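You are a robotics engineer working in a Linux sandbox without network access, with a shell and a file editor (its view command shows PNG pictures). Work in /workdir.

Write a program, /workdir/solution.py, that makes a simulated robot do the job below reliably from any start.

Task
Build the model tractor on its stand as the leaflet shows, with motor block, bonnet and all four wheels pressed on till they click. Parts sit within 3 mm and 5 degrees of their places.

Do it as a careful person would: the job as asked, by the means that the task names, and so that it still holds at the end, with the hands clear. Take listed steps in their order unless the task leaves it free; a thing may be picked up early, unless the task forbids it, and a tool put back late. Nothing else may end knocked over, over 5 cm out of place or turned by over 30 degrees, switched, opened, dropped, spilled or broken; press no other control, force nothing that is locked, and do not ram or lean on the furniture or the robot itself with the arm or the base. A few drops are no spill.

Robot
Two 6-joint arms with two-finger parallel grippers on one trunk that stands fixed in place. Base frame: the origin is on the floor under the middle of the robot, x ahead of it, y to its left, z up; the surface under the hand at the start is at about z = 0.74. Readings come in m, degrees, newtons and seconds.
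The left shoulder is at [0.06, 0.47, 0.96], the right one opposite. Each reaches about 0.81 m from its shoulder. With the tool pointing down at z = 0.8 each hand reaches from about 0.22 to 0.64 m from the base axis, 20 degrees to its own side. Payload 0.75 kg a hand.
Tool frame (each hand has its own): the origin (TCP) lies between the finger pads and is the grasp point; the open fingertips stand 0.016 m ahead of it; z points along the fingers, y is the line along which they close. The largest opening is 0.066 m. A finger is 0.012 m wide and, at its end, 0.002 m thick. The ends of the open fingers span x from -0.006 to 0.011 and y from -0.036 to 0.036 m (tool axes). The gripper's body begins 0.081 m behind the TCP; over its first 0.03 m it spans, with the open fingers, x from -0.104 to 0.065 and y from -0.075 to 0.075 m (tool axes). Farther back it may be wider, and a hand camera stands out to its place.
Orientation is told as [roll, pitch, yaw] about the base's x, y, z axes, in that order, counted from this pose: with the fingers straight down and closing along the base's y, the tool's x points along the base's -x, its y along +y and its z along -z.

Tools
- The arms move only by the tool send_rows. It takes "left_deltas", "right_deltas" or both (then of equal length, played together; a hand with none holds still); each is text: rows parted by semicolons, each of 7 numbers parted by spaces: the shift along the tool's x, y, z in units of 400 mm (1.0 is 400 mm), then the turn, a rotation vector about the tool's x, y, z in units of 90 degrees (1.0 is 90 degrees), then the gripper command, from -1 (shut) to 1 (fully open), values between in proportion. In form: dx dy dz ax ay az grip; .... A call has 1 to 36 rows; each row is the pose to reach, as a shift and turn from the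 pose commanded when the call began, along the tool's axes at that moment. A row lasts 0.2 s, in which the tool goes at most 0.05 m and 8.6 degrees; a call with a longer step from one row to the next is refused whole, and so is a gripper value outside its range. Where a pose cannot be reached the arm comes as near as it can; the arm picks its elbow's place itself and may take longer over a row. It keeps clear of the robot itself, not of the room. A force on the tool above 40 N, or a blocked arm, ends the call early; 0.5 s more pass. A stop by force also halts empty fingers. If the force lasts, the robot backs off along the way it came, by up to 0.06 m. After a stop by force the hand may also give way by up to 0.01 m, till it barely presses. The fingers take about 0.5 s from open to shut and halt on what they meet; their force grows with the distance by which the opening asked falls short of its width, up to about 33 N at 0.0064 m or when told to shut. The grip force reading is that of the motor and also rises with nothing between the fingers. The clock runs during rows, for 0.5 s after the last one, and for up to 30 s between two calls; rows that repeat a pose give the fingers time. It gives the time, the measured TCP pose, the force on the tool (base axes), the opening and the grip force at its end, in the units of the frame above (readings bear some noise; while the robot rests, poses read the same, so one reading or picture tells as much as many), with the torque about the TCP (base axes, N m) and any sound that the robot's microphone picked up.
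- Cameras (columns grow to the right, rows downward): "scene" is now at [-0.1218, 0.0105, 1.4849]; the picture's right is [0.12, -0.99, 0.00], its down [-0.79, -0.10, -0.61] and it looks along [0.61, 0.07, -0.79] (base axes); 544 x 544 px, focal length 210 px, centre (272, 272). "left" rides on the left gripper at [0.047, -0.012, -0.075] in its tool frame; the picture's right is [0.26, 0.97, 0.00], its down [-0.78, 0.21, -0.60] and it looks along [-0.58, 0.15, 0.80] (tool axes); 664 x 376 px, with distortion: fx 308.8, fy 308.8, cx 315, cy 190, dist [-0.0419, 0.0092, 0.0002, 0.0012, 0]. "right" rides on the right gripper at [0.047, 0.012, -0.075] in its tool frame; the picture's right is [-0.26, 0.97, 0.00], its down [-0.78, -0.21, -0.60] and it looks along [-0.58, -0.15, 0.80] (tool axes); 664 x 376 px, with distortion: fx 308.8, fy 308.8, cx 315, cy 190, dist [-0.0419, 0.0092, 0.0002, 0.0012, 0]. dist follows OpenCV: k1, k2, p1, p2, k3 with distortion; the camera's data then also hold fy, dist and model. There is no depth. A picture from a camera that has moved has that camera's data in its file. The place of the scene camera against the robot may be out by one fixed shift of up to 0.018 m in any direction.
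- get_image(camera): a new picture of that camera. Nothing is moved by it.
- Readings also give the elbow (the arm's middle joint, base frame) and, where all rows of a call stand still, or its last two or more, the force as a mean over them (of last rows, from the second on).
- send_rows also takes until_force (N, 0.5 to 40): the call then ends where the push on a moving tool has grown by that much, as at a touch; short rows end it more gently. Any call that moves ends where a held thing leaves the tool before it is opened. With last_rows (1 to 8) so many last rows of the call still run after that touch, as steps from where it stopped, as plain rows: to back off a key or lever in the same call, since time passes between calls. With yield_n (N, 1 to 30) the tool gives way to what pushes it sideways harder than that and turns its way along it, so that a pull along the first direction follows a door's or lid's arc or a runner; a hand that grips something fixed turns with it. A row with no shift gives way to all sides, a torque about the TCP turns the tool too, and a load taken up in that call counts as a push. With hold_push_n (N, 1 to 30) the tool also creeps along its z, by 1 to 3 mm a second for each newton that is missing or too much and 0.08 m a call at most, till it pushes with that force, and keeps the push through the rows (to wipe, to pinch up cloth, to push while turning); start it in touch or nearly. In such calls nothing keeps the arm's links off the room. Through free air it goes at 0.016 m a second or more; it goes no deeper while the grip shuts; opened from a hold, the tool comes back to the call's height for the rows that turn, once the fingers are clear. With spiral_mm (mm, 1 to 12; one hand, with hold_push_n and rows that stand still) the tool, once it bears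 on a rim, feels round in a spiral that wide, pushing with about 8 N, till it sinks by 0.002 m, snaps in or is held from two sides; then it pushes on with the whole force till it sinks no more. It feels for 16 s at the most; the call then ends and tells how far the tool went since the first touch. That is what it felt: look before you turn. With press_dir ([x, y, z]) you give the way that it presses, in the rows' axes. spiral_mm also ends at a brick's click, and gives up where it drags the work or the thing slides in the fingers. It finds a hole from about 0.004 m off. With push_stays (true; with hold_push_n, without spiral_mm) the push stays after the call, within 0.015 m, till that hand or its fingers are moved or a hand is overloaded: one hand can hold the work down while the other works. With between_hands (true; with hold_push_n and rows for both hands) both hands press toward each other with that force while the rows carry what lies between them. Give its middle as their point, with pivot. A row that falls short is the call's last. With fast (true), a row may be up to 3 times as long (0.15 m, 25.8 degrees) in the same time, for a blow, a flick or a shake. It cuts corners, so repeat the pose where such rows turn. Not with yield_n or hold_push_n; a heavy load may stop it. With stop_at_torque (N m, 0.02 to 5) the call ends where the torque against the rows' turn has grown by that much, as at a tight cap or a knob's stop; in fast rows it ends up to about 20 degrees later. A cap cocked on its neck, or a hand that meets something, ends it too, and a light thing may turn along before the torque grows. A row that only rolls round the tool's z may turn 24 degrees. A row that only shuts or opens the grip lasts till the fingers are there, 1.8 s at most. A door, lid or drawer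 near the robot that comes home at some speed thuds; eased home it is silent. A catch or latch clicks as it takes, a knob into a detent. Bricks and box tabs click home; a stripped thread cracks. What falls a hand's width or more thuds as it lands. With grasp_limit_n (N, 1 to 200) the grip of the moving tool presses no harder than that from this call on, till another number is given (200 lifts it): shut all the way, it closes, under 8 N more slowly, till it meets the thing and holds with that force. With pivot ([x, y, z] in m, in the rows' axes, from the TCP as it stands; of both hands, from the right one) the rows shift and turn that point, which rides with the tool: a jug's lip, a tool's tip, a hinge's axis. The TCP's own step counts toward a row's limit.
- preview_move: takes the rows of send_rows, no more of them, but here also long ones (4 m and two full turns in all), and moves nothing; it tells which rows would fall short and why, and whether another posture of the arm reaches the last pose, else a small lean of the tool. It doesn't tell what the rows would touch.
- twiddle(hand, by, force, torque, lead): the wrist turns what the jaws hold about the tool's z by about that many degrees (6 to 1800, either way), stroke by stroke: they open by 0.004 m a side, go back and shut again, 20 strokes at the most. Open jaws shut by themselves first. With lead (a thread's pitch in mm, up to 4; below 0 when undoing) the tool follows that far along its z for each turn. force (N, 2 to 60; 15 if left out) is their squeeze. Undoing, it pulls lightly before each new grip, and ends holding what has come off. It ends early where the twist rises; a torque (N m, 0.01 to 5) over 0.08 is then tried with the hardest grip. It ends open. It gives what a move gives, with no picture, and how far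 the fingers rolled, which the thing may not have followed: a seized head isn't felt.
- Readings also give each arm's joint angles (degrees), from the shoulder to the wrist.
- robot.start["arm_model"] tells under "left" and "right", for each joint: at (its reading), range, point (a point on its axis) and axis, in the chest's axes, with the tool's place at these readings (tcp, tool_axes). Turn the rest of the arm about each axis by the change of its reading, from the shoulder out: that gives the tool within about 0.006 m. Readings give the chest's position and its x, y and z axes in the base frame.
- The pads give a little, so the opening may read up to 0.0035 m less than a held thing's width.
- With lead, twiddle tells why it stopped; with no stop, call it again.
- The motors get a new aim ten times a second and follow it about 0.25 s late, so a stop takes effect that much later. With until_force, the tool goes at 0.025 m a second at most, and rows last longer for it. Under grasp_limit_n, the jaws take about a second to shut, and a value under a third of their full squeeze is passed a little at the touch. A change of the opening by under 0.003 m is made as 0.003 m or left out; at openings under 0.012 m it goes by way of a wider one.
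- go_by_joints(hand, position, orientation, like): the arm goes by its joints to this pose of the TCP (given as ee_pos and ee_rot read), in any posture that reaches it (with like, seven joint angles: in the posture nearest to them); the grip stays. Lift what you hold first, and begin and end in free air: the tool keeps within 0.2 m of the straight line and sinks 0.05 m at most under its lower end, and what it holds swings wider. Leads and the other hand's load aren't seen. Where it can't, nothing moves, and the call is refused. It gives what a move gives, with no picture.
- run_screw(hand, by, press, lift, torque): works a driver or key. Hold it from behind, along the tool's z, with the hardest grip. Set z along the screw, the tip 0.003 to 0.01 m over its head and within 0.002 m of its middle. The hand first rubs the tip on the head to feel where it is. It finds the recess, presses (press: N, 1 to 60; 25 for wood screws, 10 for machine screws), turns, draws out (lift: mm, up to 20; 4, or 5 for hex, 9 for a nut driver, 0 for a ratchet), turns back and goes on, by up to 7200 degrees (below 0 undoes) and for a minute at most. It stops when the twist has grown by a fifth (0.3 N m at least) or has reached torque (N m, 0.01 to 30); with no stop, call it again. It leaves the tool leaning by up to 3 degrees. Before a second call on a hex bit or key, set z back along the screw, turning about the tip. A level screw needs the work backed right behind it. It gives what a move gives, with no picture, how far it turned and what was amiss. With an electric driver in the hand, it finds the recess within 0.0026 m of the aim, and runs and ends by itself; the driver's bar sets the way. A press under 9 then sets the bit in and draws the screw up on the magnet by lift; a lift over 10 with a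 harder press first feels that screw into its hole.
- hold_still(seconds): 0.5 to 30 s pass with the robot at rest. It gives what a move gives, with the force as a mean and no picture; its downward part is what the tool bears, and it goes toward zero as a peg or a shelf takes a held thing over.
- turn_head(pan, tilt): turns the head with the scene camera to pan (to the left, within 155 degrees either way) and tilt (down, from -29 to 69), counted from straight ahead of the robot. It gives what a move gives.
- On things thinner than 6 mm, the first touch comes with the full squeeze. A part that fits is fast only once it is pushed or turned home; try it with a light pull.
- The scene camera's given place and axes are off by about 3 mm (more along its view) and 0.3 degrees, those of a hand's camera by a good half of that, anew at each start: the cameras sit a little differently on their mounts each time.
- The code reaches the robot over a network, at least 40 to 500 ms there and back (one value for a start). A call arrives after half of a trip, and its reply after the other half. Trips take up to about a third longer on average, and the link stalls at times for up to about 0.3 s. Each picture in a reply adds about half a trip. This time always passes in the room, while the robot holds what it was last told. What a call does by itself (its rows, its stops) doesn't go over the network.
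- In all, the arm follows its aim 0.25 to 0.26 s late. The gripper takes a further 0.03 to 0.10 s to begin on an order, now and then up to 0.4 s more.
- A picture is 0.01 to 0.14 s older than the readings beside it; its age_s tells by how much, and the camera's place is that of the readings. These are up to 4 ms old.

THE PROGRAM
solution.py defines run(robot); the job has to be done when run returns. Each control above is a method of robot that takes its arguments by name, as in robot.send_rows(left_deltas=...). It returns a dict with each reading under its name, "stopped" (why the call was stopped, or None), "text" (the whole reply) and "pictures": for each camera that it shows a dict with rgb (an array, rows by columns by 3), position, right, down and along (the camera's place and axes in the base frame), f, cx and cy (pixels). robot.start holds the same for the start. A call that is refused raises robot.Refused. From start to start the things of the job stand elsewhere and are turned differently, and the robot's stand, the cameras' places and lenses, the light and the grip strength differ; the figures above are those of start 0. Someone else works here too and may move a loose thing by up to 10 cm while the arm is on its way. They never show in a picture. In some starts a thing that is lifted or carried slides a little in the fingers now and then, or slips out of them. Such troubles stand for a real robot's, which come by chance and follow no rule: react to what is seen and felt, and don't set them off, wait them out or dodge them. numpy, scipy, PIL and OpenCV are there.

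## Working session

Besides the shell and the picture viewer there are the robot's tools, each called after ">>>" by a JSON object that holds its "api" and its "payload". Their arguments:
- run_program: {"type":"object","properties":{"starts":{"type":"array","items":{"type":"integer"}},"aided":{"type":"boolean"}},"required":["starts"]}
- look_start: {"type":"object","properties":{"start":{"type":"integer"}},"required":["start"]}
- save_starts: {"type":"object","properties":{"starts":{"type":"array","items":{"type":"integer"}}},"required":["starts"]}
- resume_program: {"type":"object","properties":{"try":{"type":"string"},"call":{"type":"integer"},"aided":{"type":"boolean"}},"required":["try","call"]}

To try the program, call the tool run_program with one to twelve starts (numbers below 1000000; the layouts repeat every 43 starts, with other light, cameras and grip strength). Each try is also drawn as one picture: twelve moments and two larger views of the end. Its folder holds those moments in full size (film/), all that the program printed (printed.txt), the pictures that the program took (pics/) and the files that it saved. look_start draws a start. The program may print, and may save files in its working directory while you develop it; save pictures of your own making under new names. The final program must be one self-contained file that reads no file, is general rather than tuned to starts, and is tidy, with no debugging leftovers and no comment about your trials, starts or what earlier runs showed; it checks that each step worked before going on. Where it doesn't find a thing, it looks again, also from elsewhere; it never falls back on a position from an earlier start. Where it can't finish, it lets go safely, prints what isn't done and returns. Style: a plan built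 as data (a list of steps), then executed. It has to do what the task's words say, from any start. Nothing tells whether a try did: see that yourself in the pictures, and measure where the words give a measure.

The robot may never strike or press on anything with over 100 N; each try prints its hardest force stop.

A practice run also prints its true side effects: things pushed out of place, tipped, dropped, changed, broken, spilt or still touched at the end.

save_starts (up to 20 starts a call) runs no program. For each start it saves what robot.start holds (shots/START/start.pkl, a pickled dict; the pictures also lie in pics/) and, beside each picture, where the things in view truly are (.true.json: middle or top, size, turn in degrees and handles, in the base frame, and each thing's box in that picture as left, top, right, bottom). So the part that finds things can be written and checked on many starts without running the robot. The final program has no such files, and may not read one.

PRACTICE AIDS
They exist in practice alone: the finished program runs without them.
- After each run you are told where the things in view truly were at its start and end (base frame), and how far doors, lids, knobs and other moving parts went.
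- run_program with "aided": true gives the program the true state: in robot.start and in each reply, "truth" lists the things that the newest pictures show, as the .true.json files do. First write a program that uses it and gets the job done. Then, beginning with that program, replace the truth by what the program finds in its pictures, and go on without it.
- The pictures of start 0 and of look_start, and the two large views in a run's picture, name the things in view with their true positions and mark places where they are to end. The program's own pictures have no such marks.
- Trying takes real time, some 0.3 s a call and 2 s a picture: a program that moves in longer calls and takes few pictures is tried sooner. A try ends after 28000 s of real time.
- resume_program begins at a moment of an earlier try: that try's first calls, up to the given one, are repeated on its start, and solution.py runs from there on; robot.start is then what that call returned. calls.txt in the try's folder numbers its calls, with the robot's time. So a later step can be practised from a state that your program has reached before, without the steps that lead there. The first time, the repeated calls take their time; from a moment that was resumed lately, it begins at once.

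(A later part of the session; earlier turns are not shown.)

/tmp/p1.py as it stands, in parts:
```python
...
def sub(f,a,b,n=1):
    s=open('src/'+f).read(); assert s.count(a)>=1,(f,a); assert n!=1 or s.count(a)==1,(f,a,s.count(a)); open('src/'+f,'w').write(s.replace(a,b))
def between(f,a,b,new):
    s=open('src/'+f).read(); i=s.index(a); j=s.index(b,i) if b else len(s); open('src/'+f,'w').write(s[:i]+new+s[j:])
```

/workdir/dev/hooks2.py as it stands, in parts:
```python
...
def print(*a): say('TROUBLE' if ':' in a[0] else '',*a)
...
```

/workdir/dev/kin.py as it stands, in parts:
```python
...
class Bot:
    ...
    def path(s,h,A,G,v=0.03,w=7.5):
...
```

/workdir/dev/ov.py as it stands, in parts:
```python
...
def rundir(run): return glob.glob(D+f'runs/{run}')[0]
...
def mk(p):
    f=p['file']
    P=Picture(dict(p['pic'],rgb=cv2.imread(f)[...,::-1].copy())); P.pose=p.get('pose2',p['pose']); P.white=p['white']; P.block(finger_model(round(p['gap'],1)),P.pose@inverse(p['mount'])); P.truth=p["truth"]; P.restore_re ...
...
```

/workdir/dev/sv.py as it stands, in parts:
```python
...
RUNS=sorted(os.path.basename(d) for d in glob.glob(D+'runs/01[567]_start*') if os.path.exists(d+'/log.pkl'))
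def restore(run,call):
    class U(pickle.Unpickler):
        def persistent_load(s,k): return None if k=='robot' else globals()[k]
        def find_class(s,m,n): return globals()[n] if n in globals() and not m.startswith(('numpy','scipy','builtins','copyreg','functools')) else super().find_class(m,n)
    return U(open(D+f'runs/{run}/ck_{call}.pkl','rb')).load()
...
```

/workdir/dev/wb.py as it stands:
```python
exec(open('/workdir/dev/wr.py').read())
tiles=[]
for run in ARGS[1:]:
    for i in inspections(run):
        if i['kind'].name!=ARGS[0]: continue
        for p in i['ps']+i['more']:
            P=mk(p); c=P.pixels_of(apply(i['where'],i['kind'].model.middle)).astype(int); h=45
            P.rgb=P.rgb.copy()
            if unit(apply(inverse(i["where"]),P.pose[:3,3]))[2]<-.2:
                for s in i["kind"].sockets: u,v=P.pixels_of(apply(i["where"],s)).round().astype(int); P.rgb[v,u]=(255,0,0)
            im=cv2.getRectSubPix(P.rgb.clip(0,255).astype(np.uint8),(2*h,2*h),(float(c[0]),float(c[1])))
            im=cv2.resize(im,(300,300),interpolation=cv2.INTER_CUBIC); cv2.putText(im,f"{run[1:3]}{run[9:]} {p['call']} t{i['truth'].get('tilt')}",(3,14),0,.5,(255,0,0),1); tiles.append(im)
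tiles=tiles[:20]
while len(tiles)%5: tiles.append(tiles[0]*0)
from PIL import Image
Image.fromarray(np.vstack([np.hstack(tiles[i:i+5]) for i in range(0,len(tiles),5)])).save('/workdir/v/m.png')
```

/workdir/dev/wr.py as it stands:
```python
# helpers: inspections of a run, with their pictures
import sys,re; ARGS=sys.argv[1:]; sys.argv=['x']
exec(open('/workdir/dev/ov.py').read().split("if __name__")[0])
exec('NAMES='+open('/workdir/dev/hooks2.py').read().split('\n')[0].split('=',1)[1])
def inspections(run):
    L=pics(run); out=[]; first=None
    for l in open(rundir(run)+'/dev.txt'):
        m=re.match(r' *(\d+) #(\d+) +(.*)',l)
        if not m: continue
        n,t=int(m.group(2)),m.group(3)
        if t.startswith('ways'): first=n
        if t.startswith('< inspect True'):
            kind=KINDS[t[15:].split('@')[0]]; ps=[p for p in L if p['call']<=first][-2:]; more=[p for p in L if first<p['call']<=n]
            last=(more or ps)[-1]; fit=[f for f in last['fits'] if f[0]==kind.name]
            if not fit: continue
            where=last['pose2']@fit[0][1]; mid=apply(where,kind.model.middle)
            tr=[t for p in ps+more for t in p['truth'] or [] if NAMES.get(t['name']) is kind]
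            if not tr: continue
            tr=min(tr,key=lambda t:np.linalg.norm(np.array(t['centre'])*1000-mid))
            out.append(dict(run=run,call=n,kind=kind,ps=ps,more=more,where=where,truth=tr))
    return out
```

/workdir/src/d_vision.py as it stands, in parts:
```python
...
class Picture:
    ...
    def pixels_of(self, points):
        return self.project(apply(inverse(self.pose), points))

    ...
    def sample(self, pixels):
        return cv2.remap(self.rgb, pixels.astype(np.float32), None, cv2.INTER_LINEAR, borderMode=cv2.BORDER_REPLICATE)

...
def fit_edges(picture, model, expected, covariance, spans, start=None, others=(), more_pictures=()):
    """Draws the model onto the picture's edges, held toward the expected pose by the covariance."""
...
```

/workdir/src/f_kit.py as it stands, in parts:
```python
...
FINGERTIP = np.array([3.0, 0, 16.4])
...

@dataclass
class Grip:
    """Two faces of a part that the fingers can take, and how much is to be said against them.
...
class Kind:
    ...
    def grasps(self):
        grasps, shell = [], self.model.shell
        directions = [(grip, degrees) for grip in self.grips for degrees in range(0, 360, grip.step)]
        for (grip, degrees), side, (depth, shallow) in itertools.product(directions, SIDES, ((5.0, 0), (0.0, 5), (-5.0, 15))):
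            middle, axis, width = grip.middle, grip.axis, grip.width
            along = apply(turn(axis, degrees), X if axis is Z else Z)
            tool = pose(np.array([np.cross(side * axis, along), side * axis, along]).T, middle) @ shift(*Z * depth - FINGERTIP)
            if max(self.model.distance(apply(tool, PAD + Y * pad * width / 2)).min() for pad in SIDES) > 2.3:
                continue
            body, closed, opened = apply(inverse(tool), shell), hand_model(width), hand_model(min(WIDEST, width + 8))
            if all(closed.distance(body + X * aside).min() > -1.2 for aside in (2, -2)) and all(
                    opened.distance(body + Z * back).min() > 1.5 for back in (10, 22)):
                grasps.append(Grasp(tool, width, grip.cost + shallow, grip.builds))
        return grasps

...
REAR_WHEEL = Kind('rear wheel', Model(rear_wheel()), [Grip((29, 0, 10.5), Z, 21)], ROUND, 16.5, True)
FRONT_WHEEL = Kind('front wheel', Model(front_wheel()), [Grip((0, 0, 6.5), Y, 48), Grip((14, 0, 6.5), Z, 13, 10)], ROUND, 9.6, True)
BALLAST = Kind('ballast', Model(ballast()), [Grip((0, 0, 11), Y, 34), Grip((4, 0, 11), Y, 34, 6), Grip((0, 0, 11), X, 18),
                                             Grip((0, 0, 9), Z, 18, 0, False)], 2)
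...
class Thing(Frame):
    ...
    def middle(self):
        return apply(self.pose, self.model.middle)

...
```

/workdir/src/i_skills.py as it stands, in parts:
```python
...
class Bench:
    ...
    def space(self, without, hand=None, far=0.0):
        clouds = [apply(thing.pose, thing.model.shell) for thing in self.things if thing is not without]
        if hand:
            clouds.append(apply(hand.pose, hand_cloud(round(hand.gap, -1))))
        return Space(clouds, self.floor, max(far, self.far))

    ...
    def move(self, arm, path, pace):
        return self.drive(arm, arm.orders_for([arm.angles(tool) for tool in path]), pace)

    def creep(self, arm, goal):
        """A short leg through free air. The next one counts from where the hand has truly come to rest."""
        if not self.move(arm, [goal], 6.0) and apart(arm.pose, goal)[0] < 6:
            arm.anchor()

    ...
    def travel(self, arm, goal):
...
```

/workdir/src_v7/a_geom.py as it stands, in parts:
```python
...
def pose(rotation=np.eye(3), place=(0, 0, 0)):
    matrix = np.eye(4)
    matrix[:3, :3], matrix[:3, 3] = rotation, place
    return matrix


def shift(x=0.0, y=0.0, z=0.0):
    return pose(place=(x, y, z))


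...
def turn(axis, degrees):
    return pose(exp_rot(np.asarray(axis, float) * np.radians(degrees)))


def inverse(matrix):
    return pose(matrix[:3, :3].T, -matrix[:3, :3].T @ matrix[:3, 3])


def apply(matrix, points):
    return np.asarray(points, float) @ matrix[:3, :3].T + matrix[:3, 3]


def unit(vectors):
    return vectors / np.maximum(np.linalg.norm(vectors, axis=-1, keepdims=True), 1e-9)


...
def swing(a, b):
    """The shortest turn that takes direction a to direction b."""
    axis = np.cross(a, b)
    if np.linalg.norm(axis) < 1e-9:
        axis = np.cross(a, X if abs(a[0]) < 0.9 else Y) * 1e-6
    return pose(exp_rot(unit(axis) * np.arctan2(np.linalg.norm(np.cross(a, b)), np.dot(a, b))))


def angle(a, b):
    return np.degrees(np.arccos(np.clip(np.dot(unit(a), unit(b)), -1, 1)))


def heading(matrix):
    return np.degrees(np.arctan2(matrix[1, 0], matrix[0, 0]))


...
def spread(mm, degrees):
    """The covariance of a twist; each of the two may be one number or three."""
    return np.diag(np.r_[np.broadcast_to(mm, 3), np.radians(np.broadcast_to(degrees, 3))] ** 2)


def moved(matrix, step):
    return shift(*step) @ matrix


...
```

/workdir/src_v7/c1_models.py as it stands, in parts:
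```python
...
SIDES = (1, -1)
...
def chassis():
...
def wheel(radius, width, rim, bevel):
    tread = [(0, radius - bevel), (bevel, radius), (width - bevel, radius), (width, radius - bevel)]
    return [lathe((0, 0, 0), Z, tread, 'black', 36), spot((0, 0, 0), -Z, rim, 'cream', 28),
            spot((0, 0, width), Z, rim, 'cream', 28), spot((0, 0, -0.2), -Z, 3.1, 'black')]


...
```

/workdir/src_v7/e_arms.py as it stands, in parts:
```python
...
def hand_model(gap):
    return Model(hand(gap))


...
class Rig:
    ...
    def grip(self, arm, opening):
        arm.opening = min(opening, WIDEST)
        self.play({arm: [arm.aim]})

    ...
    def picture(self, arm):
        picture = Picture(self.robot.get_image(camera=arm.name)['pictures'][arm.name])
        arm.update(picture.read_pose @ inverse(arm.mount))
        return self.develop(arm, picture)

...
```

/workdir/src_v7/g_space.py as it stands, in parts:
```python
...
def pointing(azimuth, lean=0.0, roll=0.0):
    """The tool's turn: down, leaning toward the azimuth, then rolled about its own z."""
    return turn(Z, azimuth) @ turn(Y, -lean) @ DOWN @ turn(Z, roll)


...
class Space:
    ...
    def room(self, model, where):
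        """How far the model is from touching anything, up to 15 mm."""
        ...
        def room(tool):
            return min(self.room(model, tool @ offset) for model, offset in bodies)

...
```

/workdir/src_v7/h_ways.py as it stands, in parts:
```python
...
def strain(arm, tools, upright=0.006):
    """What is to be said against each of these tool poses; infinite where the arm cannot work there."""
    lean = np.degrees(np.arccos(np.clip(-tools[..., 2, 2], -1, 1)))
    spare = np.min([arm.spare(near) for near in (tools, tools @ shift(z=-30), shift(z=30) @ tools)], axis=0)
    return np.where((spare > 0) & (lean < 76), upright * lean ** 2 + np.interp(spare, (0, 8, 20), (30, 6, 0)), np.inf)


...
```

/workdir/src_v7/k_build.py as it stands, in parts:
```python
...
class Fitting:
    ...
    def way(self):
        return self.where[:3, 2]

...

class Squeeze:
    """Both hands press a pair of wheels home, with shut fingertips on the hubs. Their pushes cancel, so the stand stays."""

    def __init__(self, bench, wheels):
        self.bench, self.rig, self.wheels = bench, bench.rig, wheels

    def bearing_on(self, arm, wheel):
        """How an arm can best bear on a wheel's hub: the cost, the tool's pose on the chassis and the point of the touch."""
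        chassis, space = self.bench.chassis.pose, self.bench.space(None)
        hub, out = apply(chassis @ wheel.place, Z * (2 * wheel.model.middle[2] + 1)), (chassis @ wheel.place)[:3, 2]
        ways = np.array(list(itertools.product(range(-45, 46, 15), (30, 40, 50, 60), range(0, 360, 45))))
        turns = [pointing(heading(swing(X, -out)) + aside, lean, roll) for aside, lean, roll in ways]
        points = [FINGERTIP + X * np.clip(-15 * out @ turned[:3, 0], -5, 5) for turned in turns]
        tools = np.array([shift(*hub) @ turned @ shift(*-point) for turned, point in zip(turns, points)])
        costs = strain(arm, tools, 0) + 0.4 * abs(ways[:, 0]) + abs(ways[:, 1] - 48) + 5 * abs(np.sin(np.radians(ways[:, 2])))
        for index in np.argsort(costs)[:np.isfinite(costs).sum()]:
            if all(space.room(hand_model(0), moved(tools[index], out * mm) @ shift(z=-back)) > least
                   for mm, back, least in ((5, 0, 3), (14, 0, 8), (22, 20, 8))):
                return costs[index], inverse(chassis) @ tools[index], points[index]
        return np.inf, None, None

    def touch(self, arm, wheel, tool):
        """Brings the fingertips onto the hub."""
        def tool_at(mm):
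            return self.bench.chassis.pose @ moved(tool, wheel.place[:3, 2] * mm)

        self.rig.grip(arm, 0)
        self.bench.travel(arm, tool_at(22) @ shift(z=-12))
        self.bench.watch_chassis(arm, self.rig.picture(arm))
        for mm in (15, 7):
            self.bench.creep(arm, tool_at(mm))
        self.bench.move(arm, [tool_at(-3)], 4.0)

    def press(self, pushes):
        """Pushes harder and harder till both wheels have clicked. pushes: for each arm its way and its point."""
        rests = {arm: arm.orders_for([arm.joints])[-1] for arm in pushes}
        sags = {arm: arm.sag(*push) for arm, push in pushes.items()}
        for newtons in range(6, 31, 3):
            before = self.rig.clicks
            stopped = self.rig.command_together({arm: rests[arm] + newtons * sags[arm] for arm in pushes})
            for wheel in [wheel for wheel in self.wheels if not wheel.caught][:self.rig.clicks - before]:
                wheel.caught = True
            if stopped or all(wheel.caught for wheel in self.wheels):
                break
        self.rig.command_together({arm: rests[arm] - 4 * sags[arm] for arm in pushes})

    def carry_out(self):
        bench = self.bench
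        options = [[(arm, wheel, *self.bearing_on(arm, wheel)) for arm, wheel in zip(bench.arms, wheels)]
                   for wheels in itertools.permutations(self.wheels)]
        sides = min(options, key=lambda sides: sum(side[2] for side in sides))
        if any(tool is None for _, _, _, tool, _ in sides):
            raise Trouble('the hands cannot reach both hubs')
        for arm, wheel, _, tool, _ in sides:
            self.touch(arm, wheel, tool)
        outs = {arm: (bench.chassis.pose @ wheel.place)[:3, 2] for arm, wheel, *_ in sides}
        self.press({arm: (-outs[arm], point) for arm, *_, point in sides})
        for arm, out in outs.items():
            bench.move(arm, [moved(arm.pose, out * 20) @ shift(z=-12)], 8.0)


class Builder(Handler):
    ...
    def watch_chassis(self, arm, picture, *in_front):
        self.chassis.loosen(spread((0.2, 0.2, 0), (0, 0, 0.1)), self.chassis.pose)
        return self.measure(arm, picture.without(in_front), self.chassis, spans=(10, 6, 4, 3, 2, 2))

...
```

```bash
cd /workdir; cp -r src src_v8; sed -n 1,112p src/a_geom.py | grep -A6 -E "^def (squared_up|circle|moved|swing|heading|apart|spread)"; python3 - <<'E'
exec(open('/tmp/p1.py').read())
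between('k_build.py','class Squeeze:','    def press(self, pushes):','''class Squeeze:
    """Both hands press a pair of wheels home. A fingertip bears on either side of each hub, so that the wheel does not
    cock, and the two pushes cancel, so that the stand stays."""
    OPENING = 16

    def __init__(self, bench, wheels):
        self.bench, self.rig, self.wheels = bench, bench.rig, wheels

    def hub(self, wheel):
        """The middle of a wheel's outer face, and the way out from it."""
        where = self.bench.chassis.pose @ wheel.place
        return apply(where, Z * (2 * wheel.model.middle[2] + 1)), where[:3, 2]

    def bearing_on(self, arm, wheel):
        """How an arm can best bear on a wheel's hub: the cost, the tool's pose on the chassis and the point of the touch."""
        (hub, out), space = self.hub(wheel), self.bench.space(None)
        ways = np.array(list(itertools.product(range(-60, 61, 15), (30, 40, 50, 60), SIDES)))
        alongs = [pointing(heading(swing(X, -out)) + aside, lean)[:3, 2] for aside, lean, _ in ways]
        points = [FINGERTIP + X * 5 * side for side in ways[:, 2]]
        tools = np.array([shift(*hub) @ closing_along(side * unit(np.cross(out, along)), along) @ shift(*-point)
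                          for side, along, point in zip(ways[:, 2], alongs, points)])
        costs = strain(arm, tools, 0) + 0.4 * abs(ways[:, 0]) + abs(ways[:, 1] - 48)
        for index in np.argsort(costs)[:np.isfinite(costs).sum()]:
            if all(space.room(hand_model(self.OPENING), moved(tools[index], out * mm) @ shift(z=-back)) > least
                   for mm, back, least in ((5, 0, 3), (14, 0, 8), (22, 20, 8))):
                return costs[index], inverse(self.bench.chassis.pose) @ tools[index], points[index]
        return np.inf, None, None

    def touch(self, arm, wheel, tool):
        """Brings the fingertips onto the hub."""
        def tool_at(mm):
            return self.bench.chassis.pose @ moved(tool, wheel.place[:3, 2] * mm)

        self.rig.grip(arm, self.OPENING)
        self.bench.travel(arm, tool_at(22) @ shift(z=-12))
        self.bench.watch_chassis(arm, self.rig.picture(arm))
        for mm in (15, 9, 4):
            self.bench.creep(arm, tool_at(mm))
        self.bench.move(arm, [tool_at(-3)], 4.0)

''')
sub('k_build.py',"outs = {arm: (bench.chassis.pose @ wheel.place)[:3, 2] for arm, wheel, *_ in sides}","outs = {arm: self.hub(wheel)[1] for arm, wheel, *_ in sides}")
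sub('f_kit.py',"tool = pose(np.array([np.cross(side * axis, along), side * axis, along]).T, middle) @ shift(*Z * depth - FINGERTIP)","tool = shift(*middle) @ closing_along(side * axis, along) @ shift(*Z * depth - FINGERTIP)")
sub('f_kit.py','''@dataclass
class Grip:''','''def closing_along(axis, along):
    """The turn of a tool whose fingers close along the axis and point along the other way."""
    return pose(np.array([np.cross(axis, along), axis, along]).T)


@dataclass
class Grip:''')
E
cat > dev/sq.py <<'E'
exec(open('/workdir/dev/sv.py').read())
for run in [r for r in RUNS if r[:3] in ('016','017')]:
    cks={l.split()[3]:int(l.split()[4]) for l in open(rundir(run)+'/dev.txt') if 'CHECKPOINT' in l}
    out=[]
    for tag,kind in (('7',REAR_WHEEL),('10',FRONT_WHEEL)):
        if tag not in cks: continue
        try: b=restore(run,cks[tag])
        except Exception as e: continue
        ws=[p for p in b.parts if p.kind is kind and p.place is not None]
        if len(ws)<2: continue
        s=Squeeze(b,ws)
        opts=[[(arm,w,*s.bearing_on(arm,w)) for arm,w in zip(b.arms,o)] for o in itertools.permutations(ws)]
        sides=min(opts,key=lambda o:sum(x[2] for x in o))
        out.append(kind.name[:5]+' '+' '.join('%.0f'%x[2]+('' if x[3] is None else '(%s x%.1f p%+.0f)'%(str(x[3][:3,2].round(1)),x[3][:3,0]@x[1].place[:3,2],x[4][0]-3)) for x in sides))
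    if out: print(run,*out)
E
export OMP_NUM_THREADS=1 OPENBLAS_NUM_THREADS=1; python3 dev/sq.py
```

```text
def apart(a, b):
    """Distance and angle in degrees between two poses."""
    step = untwist(inverse(a) @ b)
    return np.linalg.norm(step[:3]), np.degrees(np.linalg.norm(step[3:]))


def squared_up(axes, place):
    u, _, v = np.linalg.svd(np.array(axes, float).T)
    return pose(u @ v, place)


def swing(a, b):
    """The shortest turn that takes direction a to direction b."""
    axis = np.cross(a, b)
    if np.linalg.norm(axis) < 1e-9:
        axis = np.cross(a, X if abs(a[0]) < 0.9 else Y) * 1e-6
    return pose(exp_rot(unit(axis) * np.arctan2(np.linalg.norm(np.cross(a, b)), np.dot(a, b))))

--
def heading(matrix):
    return np.degrees(np.arctan2(matrix[1, 0], matrix[0, 0]))


def wrap(degrees):
    return (degrees + 180) % 360 - 180

--
def spread(mm, degrees):
    """The covariance of a twist; each of the two may be one number or three."""
    return np.diag(np.r_[np.broadcast_to(mm, 3), np.radians(np.broadcast_to(degrees, 3))] ** 2)


def moved(matrix, step):
    return shift(*step) @ matrix


def circle(radius, count, laps=1):
    """Points round the z axis."""
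    phases = np.arange(count) * 2 * np.pi * laps / count
    return np.c_[np.cos(phases), np.sin(phases), np.zeros(count)] * np.reshape(radius, (-1, 1))
016_start12 rear  2([-0.  -0.8 -0.6] x0.6 p-5) 18([-0.2  0.6 -0.8] x0.8 p-5) front 8([-0.  -0.6 -0.8] x-0.8 p+5) 14([-0.4  0.7 -0.6] x0.7 p-5)
016_start2 rear  2([-0.   0.8 -0.6] x0.6 p-5) 8([ 0.  -0.6 -0.8] x-0.8 p+5) front 2([-0.   0.8 -0.6] x-0.6 p+5) 8([-0.  -0.6 -0.8] x0.8 p-5)
016_start26 rear  26([ 0.7 -0.4 -0.6] x-0.9 p+5) 32([-0.5  0.5 -0.8] x0.9 p-5) front 23([-0.   0.5 -0.9] x0.9 p-5) 26([-0.5 -0.5 -0.8] x-0.9 p+5)
016_start3 rear  2([-0.  -0.8 -0.6] x-0.6 p+5) 13([-0.2  0.7 -0.6] x0.7 p-5) front 2([-0.  -0.8 -0.6] x-0.6 p+5) 20([ 0.5  0.5 -0.6] x0.8 p-5)
016_start33 rear  2([-0.   0.8 -0.6] x0.6 p-5) 8([-0.  -0.6 -0.8] x-0.8 p+5) front 8([ 0.2  0.7 -0.6] x0.7 p-5) 14([-0.2 -0.6 -0.8] x-0.8 p+5)
017_start44 rear  2([ 0.   0.8 -0.6] x-0.6 p+5) 2([-0.  -0.8 -0.6] x0.6 p-5) front 2([ 0.   0.8 -0.6] x0.6 p-5) 18([-0.  -0.5 -0.9] x-0.9 p+5)
017_start49 rear  2([-0.  -0.8 -0.6] x-0.6 p+5) 32([-0.6  0.3 -0.8] x-0.9 p+5) front 2([ 0.  -0.8 -0.6] x0.6 p-5) 8([-0.2  0.7 -0.6] x0.7 p-5)
017_start53 rear  2([-0.  -0.8 -0.6] x0.6 p-5) 2([-0.   0.8 -0.6] x-0.6 p+5) front 2([-0.  -0.8 -0.6] x0.6 p-5) 20([-0.3  0.6 -0.8] x-0.8 p+5)
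017_start54 rear  2([ 0.   0.8 -0.6] x-0.6 p+5) 8([ 0.  -0.6 -0.8] x-0.8 p+5) front 2([ 0.   0.8 -0.6] x0.6 p-5) 19([-0.2 -0.6 -0.8] x0.8 p-5)
017_start56 rear  2([-0.  -0.8 -0.6] x0.6 p-5) 26([-0.7  0.4 -0.6] x-0.9 p+5) front 2([ 0.  -0.8 -0.6] x0.6 p-5) 2([ 0.   0.8 -0.6] x0.6 p-5)
017_start58 rear  inf inf front 2([ 0.  -0.8 -0.6] x-0.6 p+5) 2([-0.   0.8 -0.6] x0.6 p-5)
017_start60 rear  2([-0.   0.8 -0.6] x-0.6 p+5) 2([-0.  -0.8 -0.6] x0.6 p-5) front 14([ 0.4  0.7 -0.6] x-0.7 p+5) 14([-0.2 -0.6 -0.8] x0.8 p-5)
017_start61 rear  2([-0.  -0.8 -0.6] x-0.6 p+5) 2([-0.   0.8 -0.6] x0.6 p-5) front 2([ 0.  -0.8 -0.6] x-0.6 p+5) 8([ 0.   0.6 -0.8] x-0.8 p+5)
017_start64 rear  2([-0.   0.8 -0.6] x0.6 p-5) 8([ 0.  -0.6 -0.8] x0.8 p-5) front 9([ 0.2  0.7 -0.6] x0.7 p-5) 18([-0.  -0.5 -0.9] x-0.9 p+5)
017_start67 rear  19([-0.4 -0.7 -0.6] x0.7 p-5) 14([ 0.2  0.6 -0.8] x0.8 p-5) front 2([-0.  -0.8 -0.6] x-0.6 p+5) 2([-0.   0.8 -0.6] x0.6 p-5)
017_start73 rear  2([ 0.   0.8 -0.6] x-0.6 p+5) 8([-0.  -0.6 -0.8] x-0.8 p+5) front 14([ 0.2  0.7 -0.6] x0.7 p-5) 18([-0.  -0.5 -0.9] x0.9 p-5)
017_start82 rear  2([ 0.   0.8 -0.6] x-0.6 p+5) 2([ 0.  -0.8 -0.6] x-0.6 p+5) front 2([ 0.   0.8 -0.6] x-0.6 p+5) inf
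```

```bash
cd /workdir; grep -E "bearing" runs/017_start58/dev.txt | head -4; cat > /tmp/q2.py <<'E'
exec(open('/workdir/dev/sv.py').read())
for run,call,kind in (('017_start58',362,REAR_WHEEL),('017_start82',486,FRONT_WHEEL)):
    cks={l.split()[3]:int(l.split()[4]) for l in open(rundir(run)+'/dev.txt') if 'CHECKPOINT' in l}
    b=restore(run,cks['7' if kind is REAR_WHEEL else '10'])
    print(b.chassis.pose[:3,3],heading(b.chassis.pose))
    for p in b.parts:
        if p.place is None and p.found:
            q=apply(inverse(b.chassis.pose),p.middle)
            if abs(q[1])<230: print(p.kind.name,q.round(),round(apply(p.pose,p.model.extremes)[:,2].max()))
    ws=[p for p in b.parts if p.kind is kind]
    s=Squeeze(b,ws)
    for arm in b.arms:
        for w in ws: print(arm.name,w.place[:3,3],s.bearing_on(arm,w)[0])
E
export OMP_NUM_THREADS=1 OPENBLAS_NUM_THREADS=1; python3 /tmp/q2.py
```

```text
 910 #362    bearing left [-61.   -38.05  66.  ] inf None cpu1.1
 910 #362    bearing right [-60.99  37.95  66.  ] inf None cpu0.1
 910 #362    bearing left [-60.99  37.95  66.  ] 2 (array([-0.  , -0.77, -0.64]), array([-0. ,  0.6, -0.8])) cpu0.1
 910 #362    bearing right [-61.   -38.05  66.  ] 33 (array([ 0.13,  0.48, -0.87]), array([-0.8, -0.4, -0.4])) cpu0.6
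[359.7 -14.8 739.7] 0.6222755432243159
ballast [ 92. 150.  10.] 759
seat [-112.  227.   25.] 783
mudguard [  -9. -209.   27.] 785
roll bar [ -44. -126.   48.] 827
steering wheel [  55. -127.   17.] 766
air cleaner [  99. -121.   20.] 771
exhaust [ 223. -172.   26.] 790
left [-61.  -38.1  66. ] inf
left [-61.   37.9  66. ] 2.0
right [-61.  -38.1  66. ] inf
right [-61.   37.9  66. ] inf
[361.   -6.1 739.9] -176.55068509847123
seat [   4. -166.   26.] 784
mudguard [ 68. 222.  26.] 784
roll bar [ 66. 124.  50.] 830
steering wheel [-36. 140.  16.] 765
left [ 58.3 -36.   48. ] 2.0
left [58.3 36.  48. ] inf
right [ 58.3 -36.   48. ] inf
right [58.3 36.  48. ] inf
```

```bash
cd /workdir; cat dev/wa.py | head -30; python3 - <<'E'
import glob,re,collections
R=collections.defaultdict(list)
for f in sorted(glob.glob('/workdir/runs/017_start*/dev.txt')):
    w=None
    for l in open(f):
        if ' ways ' in l: w=[float(x.split('/')[0]) for x in l.split('ways')[1].split()]
        if '< inspect True' in l and w:
            k=l.split('True ')[1].split('@')[0]; R[k].append(round(w[1]/w[0],2) if len(w)>1 else 0); w=None
for k,v in R.items(): print(k,sorted(v))
E
grep -h "sits" runs/017_start*/dev.txt | grep False | cut -c1-140; for s in 60 73; do grep -E " ways |inspect|TROUBLE" runs/017_start$s/dev.txt | grep -B1 -E "bonnet|motor" | cut -c1-130 | grep -v '^--'| head -24; done
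```

```text
exec(open('/workdir/dev/wr.py').read())
R=sum((pickle.load(open(f'/tmp/wd{i}.pkl','rb')) for i in (0,1)),[])
print(len(R))
from collections import defaultdict
by=defaultdict(list)
for r in R:
    w=r['ways']
    if len(w)<2: continue
    o=max(w[1:],key=lambda x:x['score']); by[r['kind']].append((w[0]['score']/o['score'],r,o))
for k,v in by.items():
    v.sort(key=lambda x:x[0]); print(k,len(v),'ratio pct',np.percentile([x[0] for x in v],[0,10,25,50]).round(2))
    for ratio,r,o in v[:7]:
        if ratio>1.15: break
        w=r['ways'][0]; f=lambda w:'%.0f sup%s sock%s z%.1f'%(w['score'],np.round([p['support'] for p in w['per']],2),np.round([p['sock'] for p in w['per']],1),w['pose'][2,2])
        print('   ',r['run'][1:3]+r['run'][9:],r['call'],r['which'],'%.2f'%ratio,'T tilt',r['truth'].get('tilt'),'dyaw %.0f'%wrap(r['truth'].get('yaw',0)-90-heading(w['pose'])),f(w),'|',f(o))
motor block [0.37, 0.38, 0.39, 0.39, 0.39, 0.41, 0.41, 0.42, 0.43, 0.43, 0.44, 0.44, 0.44, 0.46, 0.46, 0.47, 0.48, 0.48, 0.48, 0.49, 0.5, 0.5, 0.5, 0.5, 0.51, 0.52, 0.53, 0.57, 0.6, 0.6, 0.61, 0.61, 0.63, 0.64, 0.69, 0.72, 0.84, 0.85]
grille [0.58, 0.59, 0.59, 0.59, 0.6, 0.61, 0.61, 0.62, 0.63, 0.64, 0.69, 0.69, 0.69, 0.71, 0.72, 0.73, 0.74, 0.75, 0.8, 0.81, 0.83, 0.83, 0.85, 0.86, 0.87, 0.89, 0.95, 0.95, 0.95, 0.96, 0.99]
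dash [0.55, 0.55, 0.55, 0.57, 0.57, 0.59, 0.59, 0.61, 0.62, 0.62, 0.62, 0.64, 0.73, 0.74, 0.74, 0.76, 0.77, 0.87]
bonnet [0.79, 0.79, 0.82, 0.85, 0.85, 0.85, 0.85, 0.86, 0.86, 0.87, 0.87, 0.87, 0.87, 0.88, 0.89, 0.93]
rear wheel [0.64, 0.65, 0.65, 0.65, 0.65, 0.65, 0.65, 0.65, 0.66, 0.66, 0.66, 0.66, 0.66, 0.66, 0.66, 0.66, 0.66, 0.66, 0.66, 0.66, 0.66, 0.66, 0.66, 0.67]
front wheel [0.58, 0.65, 0.65, 0.65, 0.65, 0.65, 0.65, 0.65, 0.65, 0.65, 0.65, 0.65, 0.65, 0.65, 0.65, 0.65, 0.65, 0.65, 0.66, 0.66, 0.66, 0.66, 0.66, 0.66, 0.66, 0.81, 0.82]
ballast [0.69, 0.74, 0.75, 0.75, 0.76, 0.76, 0.76, 0.76, 0.77, 0.77, 0.78, 0.78, 0.79, 0.79, 0.79, 0.8, 0.8, 0.84, 0.85, 0.85, 0.86, 0.87, 0.87, 0.9, 0.93, 0.97, 0.99]
seat [0.4, 0.41, 0.41, 0.41, 0.43, 0.45, 0.47, 0.48, 0.51, 0.53, 0.55, 0.6]
mudguard [0, 0, 0, 0, 0, 0, 0, 0, 0, 0, 0, 0, 0, 0, 0, 0, 0, 0, 0, 0, 0, 0, 0, 0, 0, 0, 0, 0]
roll bar [0, 0, 0, 0, 0, 0, 0, 0, 0, 0, 0, 0, 0, 0]
steering wheel [0, 0, 0, 0, 0, 0, 0, 0, 0, 0, 0, 0, 0]
air cleaner [0.23, 0.31, 0.31, 0.31, 0.32, 0.32, 0.32, 0.33, 0.33]
exhaust [0.14, 0.14, 0.15, 0.18, 0.18, 0.24, 0.26, 0.3, 0.37, 0.49, 0.65, 0.66, 0.71, 0.79, 0.8, 0.81, 0.84, 0.95, 0.95]
2416 #973 < sits False roll bar@[450.  -8. 860.] tilt0 yaw179 TRUE[ 102.  -41. -116.] tilt92 yaw-166 cpu2.9
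 182 #86    ways 4301/0.42 1906/0.37 1031/0.19 1018/0.21
 182 #86 < inspect True motor block@[584. 204. 763.] tilt90 yaw-98 TRUE[-6.  3. -0.] tilt90 yaw-96 cpu6.9
 232 #105    ways 4126/0.38 2366/0.40 1446/0.20 1038/0.21
 232 #105 < inspect True motor block@[532. 159. 768.] tilt1 yaw79 TRUE[-4.  3. -0.] tilt0 yaw80 cpu7.5
 583 #242    ways 8146/0.43 6944/0.35 4337/0.30 4287/0.30
 603 #246 < inspect True bonnet@[ 625. -260.  757.] tilt10 yaw-117 TRUE[-2.  9. -1.] tilt10 yaw-117 cpu8.8
 609 #248 TROUBLE fit the bonnet: the bonnet is no longer where it was
 626 #256    ways 393/0.15 338/0.15 279/0.14 228/0.14
 626 #256 < inspect False bonnet@[ 625. -260.  757.] tilt10 yaw-117 TRUE[ 39. -60.  -6.] tilt0 yaw-100 cpu8.0
 653 #268    ways 7802/0.40 6675/0.32 4026/0.35 3944/0.32
 672 #272 < inspect True bonnet@[ 665. -331.  755.] tilt7 yaw78 TRUE[-1. 11. -4.] tilt0 yaw-100 cpu7.8
 846 #334 TROUBLE fit the bonnet: the bonnet does not go on
 861 #341    ways 7229/0.36 6118/0.30 3896/0.33 3331/0.25
 882 #345 < inspect True bonnet@[ 561. -299.  761.] tilt1 yaw-101 TRUE[-3.  5. -1.] tilt0 yaw-100 cpu8.6
 169 #89    ways 3825/0.36 1850/0.33 1118/0.15 984/0.18
 169 #89 < inspect True motor block@[565. 270. 763.] tilt90 yaw-106 TRUE[ 2. -0. -0.] tilt90 yaw71 cpu6.6
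 226 #110    ways 4723/0.44 1836/0.39 850/0.23 669/0.21
 226 #110 < inspect True motor block@[516. -20. 755.] tilt91 yaw100 TRUE[ 2.  2. -1.] tilt90 yaw-80 cpu8.3
 269 #130    ways 3616/0.41 1539/0.39 736/0.22 676/0.17
 269 #130 < inspect True motor block@[533. -94. 755.] tilt89 yaw-1 TRUE[ 0.  1. -1.] tilt90 yaw179 cpu7.6
 315 #149    ways 1996/0.27 1697/0.28 1053/0.23 702/0.22
 315 #149 < inspect True motor block@[ 412. -297.  769.] tilt3 yaw139 TRUE[-1.  1. -1.] tilt0 yaw-41 cpu7.5
 487 #211 TROUBLE fit the motor block: the motor block does not go on
 499 #218    ways 2484/0.39 2098/0.30 1858/0.20 1689/0.24
 518 #222 < inspect True motor block@[ 521. -295.  768.] tilt0 yaw-122 TRUE[-3.  2. -0.] tilt0 yaw-122 cpu9.5
1142 #487    ways 6617/0.35 5746/0.30 3343/0.27 3182/0.26
1162 #491 < inspect True bonnet@[ 619. -316.  757.] tilt8 yaw-33 TRUE[-1.  1.  0.] tilt8 yaw-32 cpu8.8
```

```bash
cd /workdir; export OMP_NUM_THREADS=1 OPENBLAS_NUM_THREADS=1; grep -E " ways |inspect|TROUBLE" runs/017_start58/dev.txt | grep -B1 -E "ballast" | cut -c1-130 | grep -v '^--'| head -8; python3 dev/wb.py ballast 017_start58
```

```text
1526 #608    ways 3826/0.59 3574/0.59 2950/0.52 1695/0.49
1538 #612 < inspect True ballast@[449. 135. 749.] tilt3 yaw100 TRUE[-5.  2.  0.] tilt90 yaw100 cpu5.7
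1729 #674 TROUBLE fit the ballast: the ballast does not go on
1753 #683    ways 3348/0.56 2670/0.46 2064/0.45 1401/0.41
1770 #687 < inspect True ballast@[358. 195. 758.] tilt86 yaw-2 TRUE[-5.  2. -0.] tilt90 yaw0 cpu6.8
1812 #707    ways 3841/0.52 2968/0.49 2768/0.45 1808/0.44
1827 #711 < inspect True ballast@[404. 262. 758.] tilt87 yaw48 TRUE[-5.  2. -0.] tilt0 yaw-120 cpu7.1
1871 #731    ways 3681/0.50 3300/0.47 2822/0.43 1599/0.41
```

View /workdir/v/m.png

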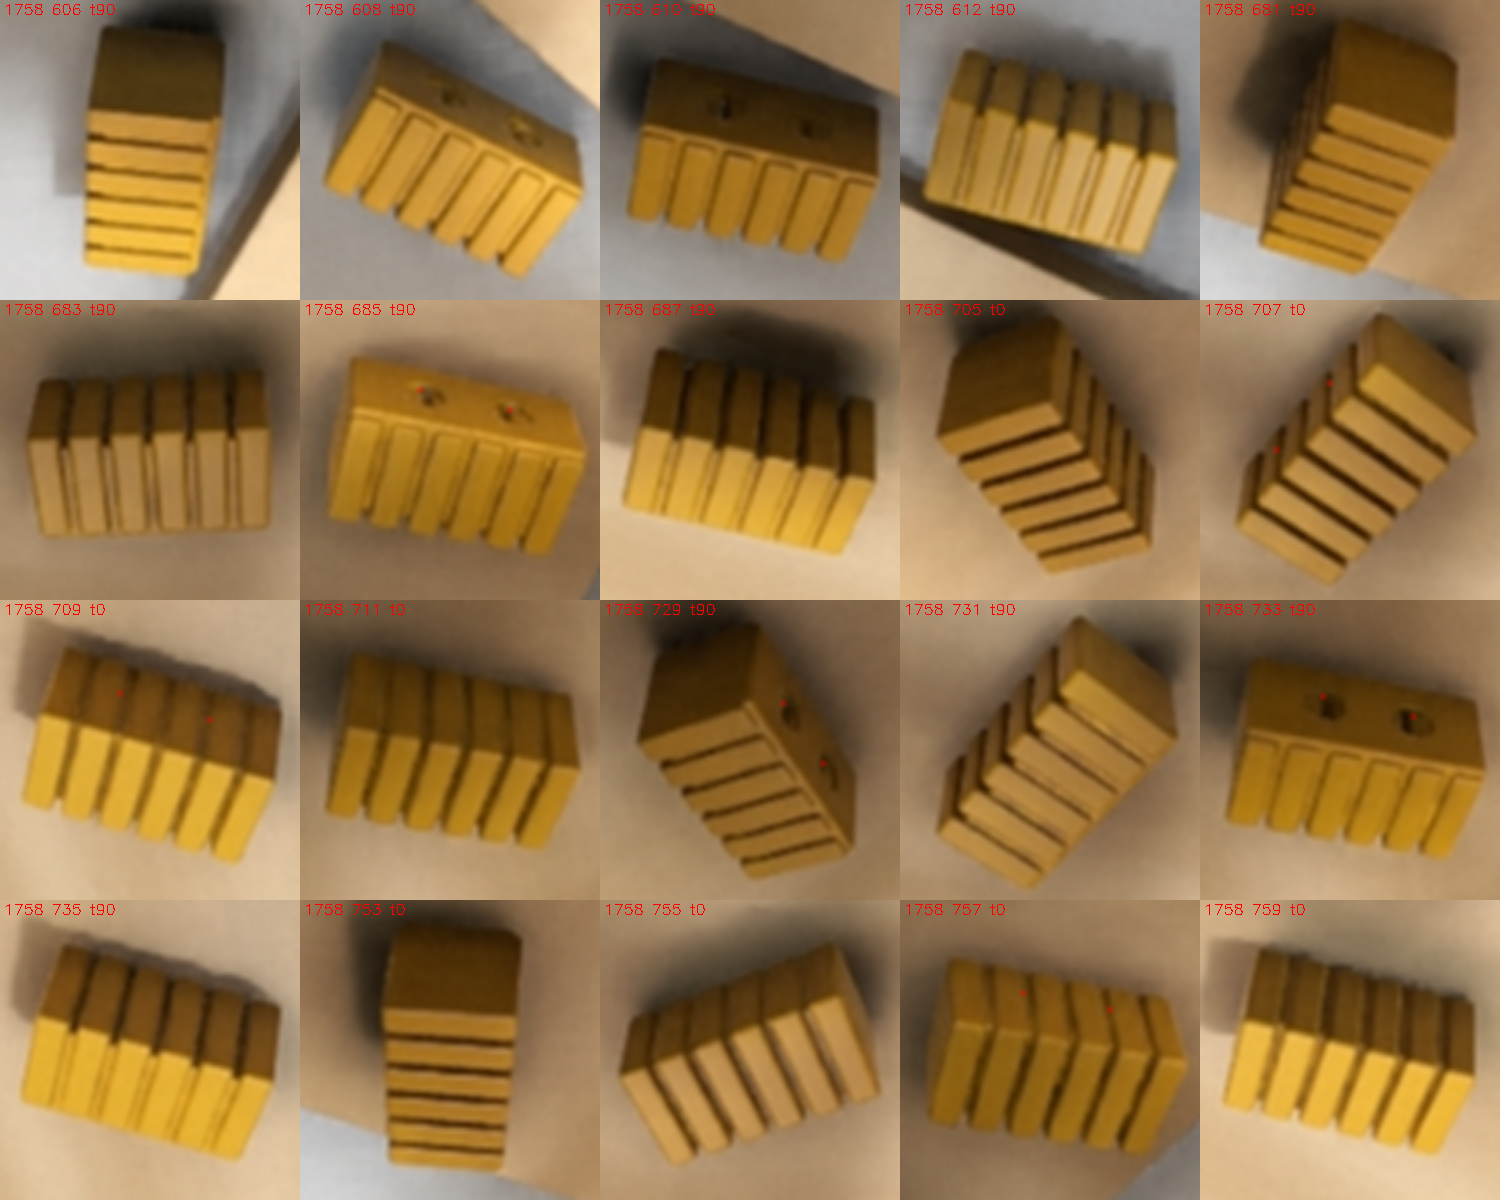

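```bash
cd /workdir; export OMP_NUM_THREADS=1 OPENBLAS_NUM_THREADS=1; cat > dev/gr.py <<'E'
exec(open('/workdir/dev/wr.py').read())
def grooves(picture, where):
    out=[]
    along=np.arange(-14.7,14.7,0.49)
    for q in range(4):
        face=where@shift(z=8.9)@turn(Y,90*q)@shift(z=8.9)
        facing=unit(apply(inverse(face),picture.pose[:3,3]))[2]
        if facing<0.3: out.append(None); continue
        pts=np.array([[(x,y,0) for y in along] for x in (-5.5,-4.5,4.5,5.5)])
        prof=np.log(picture.sample(picture.pixels_of(apply(face,pts))).mean(2)+10)
        sp=[abs((prof-prof.mean(1,keepdims=True))@np.exp(2j*np.pi*k*along/5.88)).mean()/len(along)*2 for k in (1,2)]
        out.append((facing,np.hypot(*sp)))
    return out
runs=sorted(os.path.basename(d) for d in glob.glob(D+'runs/01[567]_start*') if os.path.exists(d+'/log.pkl'))
for run in runs:
    for i in inspections(run):
        if i['kind'] is not BALLAST: continue
        s=''
        for p in i['ps']+i['more']:
            P=mk(p); f=fit_edges(P,BALLAST.model,inverse(P.pose)@i['where'],spread(1.5,1),(4,3,2))
            g=grooves(P,P.pose@f.in_camera)
            s+=' |'+' '.join('%s%.1f:%d'%('tsBs'[q],x[0],x[1]*1000) for q,x in enumerate(g) if x)
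        print(run[1:3]+run[9:],i['call'],'est%.0f'%angle(i['where'][:3,2],Z),'T%s'%i['truth'].get('tilt'),s)
E
python3 dev/gr.py
```

```text
1512 693 est1 T0  |t0.8:189 s0.5:125 |t0.8:353
1512 767 est2 T0  |t0.6:338 s0.3:173 |t0.8:204 s0.5:109
160 88 est1 T90  |t0.7:280 s0.3:18 |t0.8:130 s0.5:20 |t0.9:75 |t0.9:121 s0.3:257
160 156 est2 T90  |t0.7:185 |t0.9:132 s0.4:15
1612 264 est1 T0  |t0.8:200 s0.5:129 |t0.8:361
1614 79 est1 T0  |t0.9:223 s0.3:125 |t0.8:419
162 341 est2 T0  |t0.6:259 s0.4:117 |t0.8:182 s0.5:65
1626 248 est1 T0  |t0.7:272 |t0.8:388 s0.3:119
163 360 est2 T0  |t0.6:290 |t0.8:407 s0.3:141
1633 307 est1 T0  |t0.7:274 |t0.8:326 s0.4:107
168 82 est21 T21  |t0.7:380 s0.7:214 |t0.6:282 s0.5:79
1744 456 est1 T0  |t0.7:313 s0.6:170 |t0.8:520
1749 637 est2 T0  |t0.8:211 s0.5:138 |t0.8:339
1753 424 est1 T0  |t0.7:391 |t0.8:375 s0.4:129
1754 473 est2 T90  |t0.9:127 |t0.8:142
1754 548 est85 T90  |s0.6:128 |t0.5:128 s0.8:113 |s0.9:88 B0.4:12 |t0.7:240 s0.6:83
1754 572 est89 T0  |t0.6:155 s0.6:356 |s0.8:393 |B0.5:98 s0.8:189 |t0.7:115 s0.7:232
1754 597 est86 T90  |s0.6:153 |B0.4:23 s0.9:140 |B0.6:16 s0.7:71 |t0.6:231 s0.7:71
1754 621 est93 T0  |s0.7:308 |s0.8:407 B0.4:148 |s0.7:198 B0.7:91 |t0.5:124 s0.8:204
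1754 646 est86 T90  |s0.6:154 |s0.9:125 B0.4:15 |s0.7:78 B0.6:12 |t0.6:232 s0.7:72
1754 666 est0 T0  |t0.7:264 |t0.8:317 s0.4:97
1756 554 est1 T0  |t0.7:188 s0.7:89 |t0.8:468
1758 612 est3 T90  |t0.7:231 |t0.8:184 s0.5:34 |t0.7:137 s0.7:15 |t0.9:102 s0.4:186
1758 687 est86 T90  |s0.6:182 |t0.5:163 s0.8:147 |s0.9:100 B0.4:12 |t0.7:228 s0.7:108
1758 711 est87 T0  |t0.4:262 s0.6:488 |s0.9:524 |B0.6:126 s0.8:195 |t0.7:120 s0.7:281
1758 735 est86 T90  |s0.7:264 B0.3:16 |s0.8:178 |s0.8:108 B0.6:11 |t0.7:240 s0.7:71
1758 759 est87 T0  |s0.7:394 |t0.5:87 s0.8:347 |s0.8:298 B0.5:170 |t0.7:183 s0.7:223
1758 783 est87 T90  |s0.7:280 |s0.8:176 |B0.6:17 s0.8:105 |t0.7:249 s0.7:71
1758 807 est87 T0  |s0.7:362 |t0.5:93 s0.8:347 |B0.5:170 s0.8:309 |t0.7:185 s0.7:215
1758 836 est87 T90  |t0.5:366 s0.6:110 |s0.8:219 |s0.8:109 B0.6:15 |t0.7:253 s0.7:71
1758 860 est2 T0  |t0.6:199 s0.7:146 |t0.8:457 |t0.8:297 s0.5:165 |t0.7:214 s0.7:188
1758 884 est3 T0  |t0.6:160 s0.7:172 |t0.8:405 |t0.9:245 s0.4:138 |t0.7:202 s0.7:168
1760 567 est3 T0  |t0.7:551 |t0.9:289 s0.4:97
1761 556 est1 T0  |t0.7:409 s0.3:340 |t0.8:521
1764 615 est2 T0  |t0.6:416 s0.3:209 |t0.9:226 s0.4:112
1767 514 est21 T20  |t0.4:114 |t0.8:319 |t0.6:266 s0.6:112 |t0.8:317 s0.4:198
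1767 534 est1 T0  |t0.7:240 s0.7:189 |t0.8:407 s0.3:156
1773 754 est1 T0  |t0.6:223 |t0.8:352 s0.4:100
```

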